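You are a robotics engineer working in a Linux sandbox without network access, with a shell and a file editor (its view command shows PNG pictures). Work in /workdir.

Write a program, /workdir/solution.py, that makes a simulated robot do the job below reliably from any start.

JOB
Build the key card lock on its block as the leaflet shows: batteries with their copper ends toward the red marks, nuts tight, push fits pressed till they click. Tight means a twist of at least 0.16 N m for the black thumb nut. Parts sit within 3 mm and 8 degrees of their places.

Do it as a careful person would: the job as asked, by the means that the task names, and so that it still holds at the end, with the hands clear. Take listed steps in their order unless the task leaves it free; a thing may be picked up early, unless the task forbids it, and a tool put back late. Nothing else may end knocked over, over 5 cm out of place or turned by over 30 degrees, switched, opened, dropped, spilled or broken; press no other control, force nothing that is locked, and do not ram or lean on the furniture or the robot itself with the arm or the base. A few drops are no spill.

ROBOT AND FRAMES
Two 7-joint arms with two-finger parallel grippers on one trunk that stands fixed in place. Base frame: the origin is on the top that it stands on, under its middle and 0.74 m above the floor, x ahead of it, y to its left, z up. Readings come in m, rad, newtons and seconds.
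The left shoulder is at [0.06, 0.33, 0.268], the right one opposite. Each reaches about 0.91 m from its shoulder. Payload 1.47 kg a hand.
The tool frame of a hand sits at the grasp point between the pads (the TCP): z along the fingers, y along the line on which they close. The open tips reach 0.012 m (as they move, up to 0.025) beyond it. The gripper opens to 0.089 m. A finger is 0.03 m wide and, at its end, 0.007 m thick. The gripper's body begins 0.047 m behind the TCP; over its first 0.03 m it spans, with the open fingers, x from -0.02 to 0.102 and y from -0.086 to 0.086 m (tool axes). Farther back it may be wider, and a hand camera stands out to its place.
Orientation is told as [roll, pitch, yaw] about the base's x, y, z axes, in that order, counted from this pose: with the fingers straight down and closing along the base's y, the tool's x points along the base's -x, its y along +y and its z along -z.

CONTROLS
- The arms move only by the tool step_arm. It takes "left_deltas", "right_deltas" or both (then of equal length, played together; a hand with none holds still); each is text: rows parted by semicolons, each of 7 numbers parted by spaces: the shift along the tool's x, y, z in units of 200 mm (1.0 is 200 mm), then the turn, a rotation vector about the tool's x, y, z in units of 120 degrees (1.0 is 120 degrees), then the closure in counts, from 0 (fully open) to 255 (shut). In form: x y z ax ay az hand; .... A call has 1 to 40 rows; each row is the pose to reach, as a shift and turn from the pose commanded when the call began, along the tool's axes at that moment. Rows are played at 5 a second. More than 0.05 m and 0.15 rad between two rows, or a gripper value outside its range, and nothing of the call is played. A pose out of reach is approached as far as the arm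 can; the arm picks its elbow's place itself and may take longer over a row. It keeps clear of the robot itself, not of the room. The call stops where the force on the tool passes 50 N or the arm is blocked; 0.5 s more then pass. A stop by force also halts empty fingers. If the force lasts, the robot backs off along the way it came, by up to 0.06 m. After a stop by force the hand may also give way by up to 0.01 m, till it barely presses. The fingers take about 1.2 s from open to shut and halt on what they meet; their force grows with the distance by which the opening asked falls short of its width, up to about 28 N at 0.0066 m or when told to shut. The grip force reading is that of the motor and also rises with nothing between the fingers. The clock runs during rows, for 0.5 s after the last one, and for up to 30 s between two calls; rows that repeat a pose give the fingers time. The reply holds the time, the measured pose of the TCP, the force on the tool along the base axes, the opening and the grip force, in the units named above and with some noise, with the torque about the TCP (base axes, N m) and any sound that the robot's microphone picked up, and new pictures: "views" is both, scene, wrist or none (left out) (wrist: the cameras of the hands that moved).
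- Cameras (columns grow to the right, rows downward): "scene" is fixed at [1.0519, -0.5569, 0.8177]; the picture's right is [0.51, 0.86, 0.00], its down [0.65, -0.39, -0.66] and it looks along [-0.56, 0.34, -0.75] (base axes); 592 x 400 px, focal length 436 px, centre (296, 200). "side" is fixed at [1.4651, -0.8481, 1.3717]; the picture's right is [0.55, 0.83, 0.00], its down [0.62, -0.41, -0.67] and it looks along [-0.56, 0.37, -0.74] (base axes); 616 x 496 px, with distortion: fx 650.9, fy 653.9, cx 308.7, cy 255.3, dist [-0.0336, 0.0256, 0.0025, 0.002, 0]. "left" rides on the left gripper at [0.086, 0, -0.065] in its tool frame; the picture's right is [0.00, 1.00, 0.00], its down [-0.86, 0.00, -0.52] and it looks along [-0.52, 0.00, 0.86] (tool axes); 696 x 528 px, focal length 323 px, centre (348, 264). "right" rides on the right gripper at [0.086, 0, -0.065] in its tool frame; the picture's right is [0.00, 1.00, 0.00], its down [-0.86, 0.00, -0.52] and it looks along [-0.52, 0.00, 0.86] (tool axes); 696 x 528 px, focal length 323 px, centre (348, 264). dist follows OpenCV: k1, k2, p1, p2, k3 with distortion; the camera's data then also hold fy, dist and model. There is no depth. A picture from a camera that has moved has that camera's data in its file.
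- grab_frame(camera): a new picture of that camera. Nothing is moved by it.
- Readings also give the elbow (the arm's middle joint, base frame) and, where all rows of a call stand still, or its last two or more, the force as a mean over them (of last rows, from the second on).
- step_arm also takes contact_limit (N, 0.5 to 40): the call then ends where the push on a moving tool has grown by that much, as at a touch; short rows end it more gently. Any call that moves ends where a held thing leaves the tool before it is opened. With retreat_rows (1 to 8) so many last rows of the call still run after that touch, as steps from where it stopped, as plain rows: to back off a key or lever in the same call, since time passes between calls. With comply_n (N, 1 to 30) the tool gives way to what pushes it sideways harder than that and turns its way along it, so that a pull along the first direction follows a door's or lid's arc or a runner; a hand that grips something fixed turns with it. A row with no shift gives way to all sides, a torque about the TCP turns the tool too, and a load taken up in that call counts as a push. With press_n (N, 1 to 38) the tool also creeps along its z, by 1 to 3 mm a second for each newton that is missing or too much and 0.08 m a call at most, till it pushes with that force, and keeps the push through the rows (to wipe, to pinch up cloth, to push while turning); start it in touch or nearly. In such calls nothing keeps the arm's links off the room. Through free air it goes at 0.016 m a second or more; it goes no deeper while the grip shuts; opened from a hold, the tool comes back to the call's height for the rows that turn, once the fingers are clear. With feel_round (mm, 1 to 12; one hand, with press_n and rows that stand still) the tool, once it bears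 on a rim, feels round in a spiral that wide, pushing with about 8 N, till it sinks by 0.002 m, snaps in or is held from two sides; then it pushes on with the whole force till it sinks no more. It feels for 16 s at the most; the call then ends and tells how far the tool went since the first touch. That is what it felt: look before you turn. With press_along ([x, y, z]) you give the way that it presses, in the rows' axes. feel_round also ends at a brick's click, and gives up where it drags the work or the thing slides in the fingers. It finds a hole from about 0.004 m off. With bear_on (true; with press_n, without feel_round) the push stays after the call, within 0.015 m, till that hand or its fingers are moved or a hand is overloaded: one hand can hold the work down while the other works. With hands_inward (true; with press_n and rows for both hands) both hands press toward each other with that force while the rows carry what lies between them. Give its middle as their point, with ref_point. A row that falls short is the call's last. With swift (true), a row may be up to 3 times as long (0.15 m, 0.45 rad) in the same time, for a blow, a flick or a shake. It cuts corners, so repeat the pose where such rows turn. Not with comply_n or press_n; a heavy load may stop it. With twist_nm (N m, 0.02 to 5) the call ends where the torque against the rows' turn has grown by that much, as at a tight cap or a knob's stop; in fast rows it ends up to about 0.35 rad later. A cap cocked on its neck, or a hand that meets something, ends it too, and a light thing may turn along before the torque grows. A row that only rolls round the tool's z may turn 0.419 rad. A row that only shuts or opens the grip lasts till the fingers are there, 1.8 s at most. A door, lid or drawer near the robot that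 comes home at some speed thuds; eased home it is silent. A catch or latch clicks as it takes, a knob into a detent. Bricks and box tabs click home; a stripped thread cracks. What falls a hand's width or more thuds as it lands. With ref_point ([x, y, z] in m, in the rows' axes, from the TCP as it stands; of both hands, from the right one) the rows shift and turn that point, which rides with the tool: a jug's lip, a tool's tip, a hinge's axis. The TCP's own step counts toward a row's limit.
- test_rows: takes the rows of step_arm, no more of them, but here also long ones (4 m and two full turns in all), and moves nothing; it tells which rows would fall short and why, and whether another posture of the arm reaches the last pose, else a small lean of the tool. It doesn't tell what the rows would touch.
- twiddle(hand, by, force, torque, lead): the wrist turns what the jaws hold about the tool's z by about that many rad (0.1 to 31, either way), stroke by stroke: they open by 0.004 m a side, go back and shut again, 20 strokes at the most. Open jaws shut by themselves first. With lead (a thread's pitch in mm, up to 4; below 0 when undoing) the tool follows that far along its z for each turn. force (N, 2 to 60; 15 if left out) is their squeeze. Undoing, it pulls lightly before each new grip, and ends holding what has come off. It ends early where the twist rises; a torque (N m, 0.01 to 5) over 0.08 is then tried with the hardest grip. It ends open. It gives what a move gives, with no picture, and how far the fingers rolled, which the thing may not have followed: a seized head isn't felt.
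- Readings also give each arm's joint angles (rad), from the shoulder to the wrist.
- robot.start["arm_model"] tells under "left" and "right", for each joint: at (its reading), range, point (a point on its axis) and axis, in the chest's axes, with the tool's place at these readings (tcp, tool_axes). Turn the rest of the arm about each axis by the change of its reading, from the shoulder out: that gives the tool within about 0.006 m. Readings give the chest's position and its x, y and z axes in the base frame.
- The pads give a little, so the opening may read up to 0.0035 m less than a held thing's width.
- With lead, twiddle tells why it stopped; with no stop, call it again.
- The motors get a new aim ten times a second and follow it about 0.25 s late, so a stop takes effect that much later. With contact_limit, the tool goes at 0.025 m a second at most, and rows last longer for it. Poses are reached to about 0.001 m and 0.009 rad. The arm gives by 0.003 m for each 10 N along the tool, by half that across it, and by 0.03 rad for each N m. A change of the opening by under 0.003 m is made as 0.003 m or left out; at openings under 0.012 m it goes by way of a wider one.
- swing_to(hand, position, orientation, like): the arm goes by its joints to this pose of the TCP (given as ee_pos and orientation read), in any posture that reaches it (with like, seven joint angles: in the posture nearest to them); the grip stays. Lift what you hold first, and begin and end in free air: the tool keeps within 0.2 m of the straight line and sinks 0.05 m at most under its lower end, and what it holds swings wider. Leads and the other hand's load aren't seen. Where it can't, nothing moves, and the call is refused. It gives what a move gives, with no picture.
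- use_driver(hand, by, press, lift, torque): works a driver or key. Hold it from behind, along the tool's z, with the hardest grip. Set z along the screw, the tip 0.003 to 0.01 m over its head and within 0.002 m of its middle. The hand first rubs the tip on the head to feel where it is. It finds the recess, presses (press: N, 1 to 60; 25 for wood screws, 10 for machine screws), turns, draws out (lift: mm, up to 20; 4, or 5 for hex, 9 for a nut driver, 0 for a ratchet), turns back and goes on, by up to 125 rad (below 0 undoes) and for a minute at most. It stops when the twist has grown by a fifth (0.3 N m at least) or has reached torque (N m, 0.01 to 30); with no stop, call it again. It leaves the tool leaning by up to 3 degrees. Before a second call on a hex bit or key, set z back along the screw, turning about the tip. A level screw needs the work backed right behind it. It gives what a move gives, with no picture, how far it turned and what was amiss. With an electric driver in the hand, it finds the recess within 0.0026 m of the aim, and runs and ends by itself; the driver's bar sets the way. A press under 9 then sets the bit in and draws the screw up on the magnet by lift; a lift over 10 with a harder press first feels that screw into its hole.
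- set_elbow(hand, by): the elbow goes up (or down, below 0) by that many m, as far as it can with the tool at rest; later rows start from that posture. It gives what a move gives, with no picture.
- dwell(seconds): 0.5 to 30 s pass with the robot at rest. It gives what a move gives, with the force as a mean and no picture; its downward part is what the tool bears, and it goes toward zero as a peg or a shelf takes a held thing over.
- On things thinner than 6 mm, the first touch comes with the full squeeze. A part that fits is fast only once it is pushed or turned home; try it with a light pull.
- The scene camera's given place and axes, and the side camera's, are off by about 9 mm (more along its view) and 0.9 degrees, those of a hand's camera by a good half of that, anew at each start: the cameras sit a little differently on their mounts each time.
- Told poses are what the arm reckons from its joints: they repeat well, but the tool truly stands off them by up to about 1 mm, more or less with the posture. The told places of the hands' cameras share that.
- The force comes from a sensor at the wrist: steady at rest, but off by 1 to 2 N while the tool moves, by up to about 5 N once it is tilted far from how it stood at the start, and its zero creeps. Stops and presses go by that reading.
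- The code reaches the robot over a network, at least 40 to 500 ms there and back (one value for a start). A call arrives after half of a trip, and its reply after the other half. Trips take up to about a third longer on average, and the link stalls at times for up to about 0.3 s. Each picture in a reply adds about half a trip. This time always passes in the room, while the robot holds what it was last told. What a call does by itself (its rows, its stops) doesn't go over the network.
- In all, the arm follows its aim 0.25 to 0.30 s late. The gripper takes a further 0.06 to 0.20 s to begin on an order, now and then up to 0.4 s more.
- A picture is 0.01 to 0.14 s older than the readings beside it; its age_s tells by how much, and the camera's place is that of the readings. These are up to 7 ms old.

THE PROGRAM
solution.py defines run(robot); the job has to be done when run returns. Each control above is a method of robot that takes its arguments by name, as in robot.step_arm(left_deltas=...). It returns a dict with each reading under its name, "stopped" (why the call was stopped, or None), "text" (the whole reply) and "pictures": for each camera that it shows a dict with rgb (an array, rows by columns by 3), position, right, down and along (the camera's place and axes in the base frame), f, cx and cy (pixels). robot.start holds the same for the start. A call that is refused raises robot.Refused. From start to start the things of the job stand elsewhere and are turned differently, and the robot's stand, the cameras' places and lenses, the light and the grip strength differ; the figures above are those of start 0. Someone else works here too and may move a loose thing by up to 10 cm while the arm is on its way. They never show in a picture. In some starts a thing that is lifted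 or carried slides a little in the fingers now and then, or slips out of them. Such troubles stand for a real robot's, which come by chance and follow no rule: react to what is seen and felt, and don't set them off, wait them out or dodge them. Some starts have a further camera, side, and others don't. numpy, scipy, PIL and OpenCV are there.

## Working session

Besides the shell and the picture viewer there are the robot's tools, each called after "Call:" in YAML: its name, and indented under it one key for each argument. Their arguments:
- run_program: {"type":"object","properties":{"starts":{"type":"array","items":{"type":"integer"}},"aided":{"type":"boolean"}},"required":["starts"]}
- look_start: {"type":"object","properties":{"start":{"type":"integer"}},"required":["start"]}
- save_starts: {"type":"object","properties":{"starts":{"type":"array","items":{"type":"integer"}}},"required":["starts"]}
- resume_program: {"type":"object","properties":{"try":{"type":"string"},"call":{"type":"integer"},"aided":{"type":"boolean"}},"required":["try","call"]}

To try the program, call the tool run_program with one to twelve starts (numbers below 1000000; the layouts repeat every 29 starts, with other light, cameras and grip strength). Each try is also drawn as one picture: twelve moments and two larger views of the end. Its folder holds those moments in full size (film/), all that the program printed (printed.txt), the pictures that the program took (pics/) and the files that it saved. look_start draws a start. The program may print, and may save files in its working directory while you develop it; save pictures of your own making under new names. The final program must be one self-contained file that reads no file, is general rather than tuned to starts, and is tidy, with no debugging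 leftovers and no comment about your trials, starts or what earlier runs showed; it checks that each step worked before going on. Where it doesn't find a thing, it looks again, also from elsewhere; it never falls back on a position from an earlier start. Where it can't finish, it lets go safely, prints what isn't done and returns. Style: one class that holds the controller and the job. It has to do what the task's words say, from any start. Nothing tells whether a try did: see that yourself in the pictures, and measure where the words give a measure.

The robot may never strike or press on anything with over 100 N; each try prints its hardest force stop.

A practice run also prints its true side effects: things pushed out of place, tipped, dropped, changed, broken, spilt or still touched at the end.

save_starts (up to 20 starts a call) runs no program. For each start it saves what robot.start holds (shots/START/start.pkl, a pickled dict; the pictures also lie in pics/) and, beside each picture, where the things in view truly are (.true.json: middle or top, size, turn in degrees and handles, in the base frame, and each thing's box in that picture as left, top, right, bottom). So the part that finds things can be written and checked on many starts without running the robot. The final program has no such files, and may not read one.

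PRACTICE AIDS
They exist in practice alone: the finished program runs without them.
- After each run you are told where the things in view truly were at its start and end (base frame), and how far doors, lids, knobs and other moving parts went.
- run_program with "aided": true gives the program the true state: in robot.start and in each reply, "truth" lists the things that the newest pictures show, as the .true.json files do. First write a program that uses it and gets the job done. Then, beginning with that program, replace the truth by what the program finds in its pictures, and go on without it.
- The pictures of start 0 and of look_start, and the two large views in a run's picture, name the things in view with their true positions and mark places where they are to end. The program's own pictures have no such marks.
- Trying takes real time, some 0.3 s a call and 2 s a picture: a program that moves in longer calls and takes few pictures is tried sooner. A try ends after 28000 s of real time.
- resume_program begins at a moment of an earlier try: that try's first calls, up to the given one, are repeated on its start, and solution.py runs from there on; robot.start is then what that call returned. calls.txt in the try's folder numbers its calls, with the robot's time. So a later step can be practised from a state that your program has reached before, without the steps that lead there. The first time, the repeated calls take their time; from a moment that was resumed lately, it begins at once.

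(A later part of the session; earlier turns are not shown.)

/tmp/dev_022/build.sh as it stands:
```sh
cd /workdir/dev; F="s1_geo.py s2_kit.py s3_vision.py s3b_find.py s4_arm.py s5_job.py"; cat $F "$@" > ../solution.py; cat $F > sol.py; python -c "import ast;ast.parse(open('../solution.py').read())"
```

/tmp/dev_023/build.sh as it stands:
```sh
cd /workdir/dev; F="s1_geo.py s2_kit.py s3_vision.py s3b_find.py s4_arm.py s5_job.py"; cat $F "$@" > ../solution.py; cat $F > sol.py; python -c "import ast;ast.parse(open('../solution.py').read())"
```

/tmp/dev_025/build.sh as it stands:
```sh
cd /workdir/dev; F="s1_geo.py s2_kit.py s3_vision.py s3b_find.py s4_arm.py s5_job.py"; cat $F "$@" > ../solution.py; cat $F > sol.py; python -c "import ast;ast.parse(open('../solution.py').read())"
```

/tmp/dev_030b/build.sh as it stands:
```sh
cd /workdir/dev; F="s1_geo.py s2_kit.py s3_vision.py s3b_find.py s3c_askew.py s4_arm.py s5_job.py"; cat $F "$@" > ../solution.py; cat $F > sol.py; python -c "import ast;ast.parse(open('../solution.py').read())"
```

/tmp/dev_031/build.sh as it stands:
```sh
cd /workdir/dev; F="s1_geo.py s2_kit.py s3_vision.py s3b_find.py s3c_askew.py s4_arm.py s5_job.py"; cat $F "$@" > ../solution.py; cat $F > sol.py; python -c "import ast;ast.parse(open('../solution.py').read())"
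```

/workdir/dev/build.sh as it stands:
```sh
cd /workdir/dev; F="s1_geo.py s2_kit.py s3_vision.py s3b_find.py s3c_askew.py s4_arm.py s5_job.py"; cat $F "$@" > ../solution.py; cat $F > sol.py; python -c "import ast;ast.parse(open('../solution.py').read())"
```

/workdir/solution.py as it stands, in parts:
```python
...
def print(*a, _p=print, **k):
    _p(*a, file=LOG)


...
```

```bash
cd /workdir && cat dev/s3_vision.py; sh dev/build.sh; awk 'length>120{c++} END{print c" long lines"}' solution.py; python3 - <<'EOF'
import ast,re,collections
s=open('/workdir/solution.py').read(); t=ast.parse(s)
names=[n.name for n in ast.walk(t) if isinstance(n,ast.FunctionDef)]+[x.id for n in t.body if isinstance(n,ast.Assign) for y in n.targets for x in ast.walk(y) if isinstance(x,ast.Name)]
print('unused',[n for n in names if len(re.findall(r'\b'+n+r'\b',s))<2])
EOF
```

```text
# ---------------------------------------------------------------- pictures

def make_view(picture, correction=np.eye(4), hides=()):
    """A picture with the pose of its camera; hides lists the things that ride in front of that camera."""
    axes = Rotation.from_matrix(np.array([picture['right'], picture['down'], picture['along']]).T).as_matrix()
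    rgb, f, centre = picture['rgb'], picture['f'], np.array([picture['cx'], picture['cy']]) - 0.5
    if picture.get('dist') is not None:
        lens = np.array([[f, 0, centre[0]], [0, picture.get('fy', f), centre[1]], [0, 0, 1]])
        plain = np.array([[f, 0, centre[0]], [0, f, centre[1]], [0, 0, 1]])
        rgb = cv2.undistort(rgb, lens, np.array(picture['dist'], float), None, plain)
    told = pose(picture['position'], axes)
    return SimpleNamespace(rgb=rgb.astype(np.float32), f=f, centre=centre, told=told, camera=told @ correction,
                           hides=list(hides), blur=None, paints=None)


def project(view, points, camera=None):
    local = apply(inv(view.camera if camera is None else camera), points)
    return local[..., :2] / np.maximum(local[..., 2:], 1e-3) * view.f + view.centre


def rays_of(view, pixels):
    local = np.c_[(pixels - view.centre) / view.f, np.ones(len(pixels))]
    return local @ view.camera[:3, :3].T / np.linalg.norm(local, axis=1)[:, None]


def in_picture(view, pixels, margin=3):
    return ((pixels > margin) & (pixels < np.array(view.rgb.shape[1::-1]) - 1 - margin)).all(-1)


def sample(image, pixels):
    """Values of an image at an array of pixels of shape (n, ..., 2)."""
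    rows = pixels.reshape(len(pixels), -1, 2).astype(np.float32)
    parts = [cv2.remap(image, rows[k:k + 30000], None, cv2.INTER_LINEAR) for k in range(0, len(rows), 30000)]
    return np.concatenate(parts).reshape(pixels.shape[:-1] + image.shape[2:])


def trace(view, pixels, scene):
    """What a scene should show at these pixels: depth, paint, colour and the index of the thing (-1: the mat).

    Seen at a grazing angle, the varnished wood mirrors the mat."""
    eye, rays = view.camera[:3, 3], rays_of(view, pixels)
    depth, paint = np.full(len(rays), np.inf), np.zeros(len(rays), int)
    normals, owner = np.tile((0.0, 0, 1), (len(rays), 1)), np.full(len(rays), -1)
    for index, (shape, frame) in enumerate(scene):
        to = apply(frame, shape.centre) - eye
        near = np.flatnonzero(to @ to - np.maximum(rays @ to, 0) ** 2 <= shape.radius ** 2)
        if len(near):
            distance, which, normal = cast(shape, apply(inv(frame), eye), rays[near] @ frame[:3, :3])
            hit = distance < depth[near]
            near = near[hit]
            depth[near], paint[near], owner[near] = distance[hit], shape.paint[which[hit]], index
            normals[near] = normal[hit] @ frame[:3, :3].T
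    colour = FACING_SIDE[paint] + (FACING_UP - FACING_SIDE)[paint] * np.clip(normals[:, 2:], 0, 1)
    sheen = (1 + (normals * rays).sum(1)) ** 5 * (paint == PAINTS.index('wood'))
    return depth, paint, colour + (FACING_UP[0] - colour) * sheen[:, None], owner


def visible_edges(view, shape, frame, others, most=900, hidden=True):
    """The edge points of a shape that the view should show clearly, with the change of colour across them."""
    eye, scene = view.camera[:3, 3], [(shape, frame), *others, *view.hides * hidden]
    local, tangent, owner = edge_points(shape, apply(inv(frame), eye))
    world = apply(frame, local)
    pixel, depth = project(view, world), np.linalg.norm(world - eye, axis=1)
    keep = np.flatnonzero(in_picture(view, pixel))
    keep = keep[::len(keep) // (5 * most) + 1]
    keep = keep[trace(view, pixel[keep], scene)[0] > depth[keep] - 0.3 * MM]
    run = project(view, world[keep] + tangent[keep] @ frame[:3, :3].T * MM) - pixel[keep]
    length = np.linalg.norm(run, axis=1) + 1e-9
    normal = run[:, ::-1] * (1, -1) / length[:, None]
    probes = pixel[keep, None] + normal[:, None] * np.array([-2.2, -0.7, 0.7, 2.2])[:, None]
    _, paint, colour, seen = trace(view, probes.reshape(-1, 2), scene)
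    paint, colour, seen = paint.reshape(-1, 4), colour.reshape(-1, 4, 3), seen.reshape(-1, 4)
    contrast = np.linalg.norm(colour[:, 2] - colour[:, 1], axis=1)
    clutter = np.linalg.norm(colour[:, [0, 3]] - colour[:, [1, 2]], axis=2).max(1)
    good = (contrast > 14) & (clutter < 0.6 * contrast + 25) & (seen[:, 1:3] == 0).any(1)
    keep, contrast, colour, shine = keep[good], contrast[good], colour[good], SHINE[paint[good], None]
    hues = np.array([colour[:, 2] * shine[:, 2] ** k - colour[:, 1] / shine[:, 1] ** k for k in (-1, 0, 1)])
    facing, normal = np.minimum(1, length[good] * depth[keep] / view.f / MM), normal[good]
    weight = shape.weight[owner[keep]] * facing * np.clip(contrast / 80, 0.4, 1)
    parallel = np.linalg.multi_dot([normal, normal.T * weight, normal]) * normal / (weight.sum() + 1e-9)
    return SimpleNamespace(
        view=view, points=local[keep], pixel=pixel[keep], normal=normal, contrast=contrast,
        hues=(hues / np.linalg.norm(hues, axis=2, keepdims=True)).astype(np.float32),
        brightness=colour.mean((1, 2)), weight=weight * 0.6 / (parallel.sum(1) + 0.1))


def edge_strength(edges, slope):
    """How strongly colour slopes of shape (point, place, 3) resemble the changes that the edges should show."""
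    return np.maximum(slope @ edges.hues.transpose(1, 2, 0), 0).max(-1)


def match_edges(edges, within):
    """Moves each edge point across its edge to the best edge of the picture within about so many pixels."""
    reach = np.ceil(max(3, 2 * within))
    across, offsets = np.arange(-reach - 1, reach + 1.1, 0.5), np.arange(-reach, reach + 0.1, 0.5)
    line = edges.pixel[:, None] + edges.normal[:, None] * across[:, None]
    run = edges.normal[:, None, ::-1] * (1, -1)
    profile = sum(sample(edges.view.rgb, line + run * side) for side in (-1, 0, 1)) / 3
    strength = edge_strength(edges, (profile[:, 4:] + profile[:, 3:-1] - profile[:, 1:-3] - profile[:, :-4]) / 2)
    inner = strength[:, 1:-1]
    crest = (inner >= strength[:, :-2]) & (inner > strength[:, 2:])
    merit = crest * np.sqrt(inner) * np.exp(-0.5 * (offsets[1:-1] / within) ** 2)
    best, rows = merit.argmax(1) + 1, np.arange(len(merit))
    left, top, right = (strength[rows, best + k] for k in (-1, 0, 1))
    offset = offsets[best] + np.clip(0.25 * (right - left) / np.maximum(2 * top - left - right, 1e-6), -0.5, 0.5)
    edges.found = edges.pixel + edges.normal * offset[:, None]
    shade = np.clip((profile.mean((1, 2)) + 15) / (edges.brightness + 15), 0.35, 1)
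    edges.trust = (merit.max(1) > 0) * np.clip((top / shade - 8) / np.minimum(0.25 * edges.contrast + 3, 30), 0, 1)
    return edges


def misses(edges, frame, camera=None):
    return ((project(edges.view, apply(frame, edges.points), camera) - edges.found) * edges.normal).sum(-1)


def robust_step(residuals, weights, sigmas, start, scale):
    """One Gauss-Newton step of a fit that shrugs off outliers; sigmas hold the unknowns near zero."""
    base = residuals(start)
    slopes = np.array([(residuals(start + 1e-5 * unit) - base) / 1e-5 for unit in np.eye(len(start))]).T
    step, prior = np.zeros(len(start)), 1 / np.asarray(sigmas) ** 2
    for _ in range(5):
        weighted = slopes.T * weights / (1 + ((base + slopes @ step) / scale) ** 2)
        step = -np.linalg.solve(weighted @ slopes + np.diag(prior), weighted @ base + prior * start)
    return start + step


ON_TABLE = (0.02, 0.02, 0, 0, 0, 0.5)
FREE = (0.01, 0.01, 0.01, 0.1, 0.1, 0.1)


def fit(views, shape, frame, others=(), sigmas=ON_TABLE, about=None, windows=(4, 2.5, 1.5, 1)):
    """Fits a shape's pose to the edges in the views.

    sigmas tell how far it may shift along and turn about the axes of the frame about (its own, if none is given).
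    The result holds the pose, the share of its edges that were found, and the matched edges."""
    about, sigmas = frame if about is None else about, np.array(sigmas, float)
    free = np.flatnonzero(sigmas)

    def moved(values):
        twist = np.zeros(6)
        twist[free] = values
        return about @ pose(twist[:3], twist[3:]) @ inv(about) @ frame

    def residuals(values):
        at = moved(values)
        return np.concatenate([misses(edges, at) for edges in matched])

    values, matched = np.zeros(len(free)), []
    for within in windows:
        matched = [visible_edges(view, shape, moved(values), others) for view in views]
        matched = [match_edges(edges, within) for edges in matched if len(edges.points) > 12]
        if not matched:
            return SimpleNamespace(frame=frame, share=0.0, matched=[])
        weights = np.concatenate([edges.weight * edges.trust for edges in matched])
        values = robust_step(residuals, weights * 80 / (80 + weights.sum()), sigmas[free], values, 0.6 * within)
    share = weights @ np.exp(-0.5 * residuals(values) ** 2) / sum(edges.weight.sum() for edges in matched)
    return SimpleNamespace(frame=moved(values), share=share, matched=matched)


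def edge_scores(edges, frame, shifts, blur):
    """How much edge weight lies on edges of the blurred picture with frame moved by each shift, and how much is seen."""
    view, blur = edges.view, max(1.0, round(2 * blur) / 2)
    if blur != view.blur:
        soft = cv2.GaussianBlur(view.rgb, (0, 0), blur)
        view.blur, view.slopes = blur, [cv2.Sobel(soft, -1, 1 - k, k, scale=blur / 4) for k in (0, 1)]
    pixels = project(view, apply(frame, edges.points)[:, None] + shifts)
    slope = sum(sample(view.slopes[k], pixels) * edges.normal[:, k, None, None] for k in (0, 1))
    full = np.minimum(0.3 * edges.contrast + 5, 35)[:, None]
    return edges.weight @ np.tanh(edge_strength(edges, slope) / full), edges.weight @ in_picture(view, pixels)


def pixel_size(view, point):
    return np.linalg.norm(point - view.camera[:3, 3]) / view.f


def grid(x, y, step):
    """Level shifts that cover these two ranges."""
    return np.stack(np.meshgrid(*(np.arange(low, high + step / 2, step) for low, high in (x, y)), [0]), -1).reshape(-1, 3)


def seek(view, shape, frame, others, span, turn):
    """The pose within span and turn of frame, level with it, at which the shape's edges lie best in the view."""
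    edges, centre = visible_edges(view, shape, frame, others, most=250), apply(frame, shape.centre)
    if len(edges.points) < 12:
        return frame
    step = max(1.5 * pixel_size(view, centre), span / 12)
    shifts, best, best_score = grid((-span, span), (-span, span), step), frame, -1
    for angle in np.linspace(-turn, turn, 2 * int(np.ceil(turn * shape.radius / (1.5 * step))) + 1):
        turned = pose(centre, (0, 0, angle)) @ pose(-centre) @ frame
        score = edge_scores(edges, turned, shifts, 0.6 * step / pixel_size(view, centre))[0]
        if score.max() > best_score:
            best, best_score = pose(shifts[score.argmax()]) @ turned, score.max()
    return best


def calibrate(matched, frame):
    """The camera's offset on its hand and the block's pose that explain the block's edges in several views."""
    def unpack(values):
        return pose(values[:3], values[3:6]), frame @ flat(values[6], values[7], 0, values[8])

    def residuals(values):
        correction, block = unpack(values)
        return np.concatenate([misses(edges, block, pose(shift) @ edges.view.told @ correction)
                               for edges, shift in zip(matched, values[9:].reshape(-1, 3))])

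    sigmas = [0.005] * 3 + [0.01] * 3 + [0.05, 0.05, 0.2] + [0.15 * MM] * 3 * len(matched)
    weights = np.concatenate([0.2 * edges.weight * edges.trust for edges in matched])
    values = np.zeros(len(sigmas))
    for scale in (10, 3, 1, 0.6):
        values = robust_step(residuals, weights, sigmas, values, scale)
    return unpack(values)


23 long lines
unused ['__init__', 'CAMERA_LEAN']
```

```bash
cd /workdir && cat dev/build.sh && wc -l dev/s*.py
```

```text
cd /workdir/dev; F="s1_geo.py s2_kit.py s3_vision.py s3b_find.py s3c_askew.py s4_arm.py s5_job.py"; cat $F "$@" > ../solution.py; cat $F > sol.py; python -c "import ast;ast.parse(open('../solution.py').read())"
   221 dev/s1_geo.py
   223 dev/s2_kit.py
   213 dev/s3_vision.py
   163 dev/s3b_find.py
   106 dev/s3c_askew.py
   143 dev/s4_arm.py
   808 dev/s5_job.py
    11 dev/sheet.py
  1877 dev/sol.py
  3765 total
```

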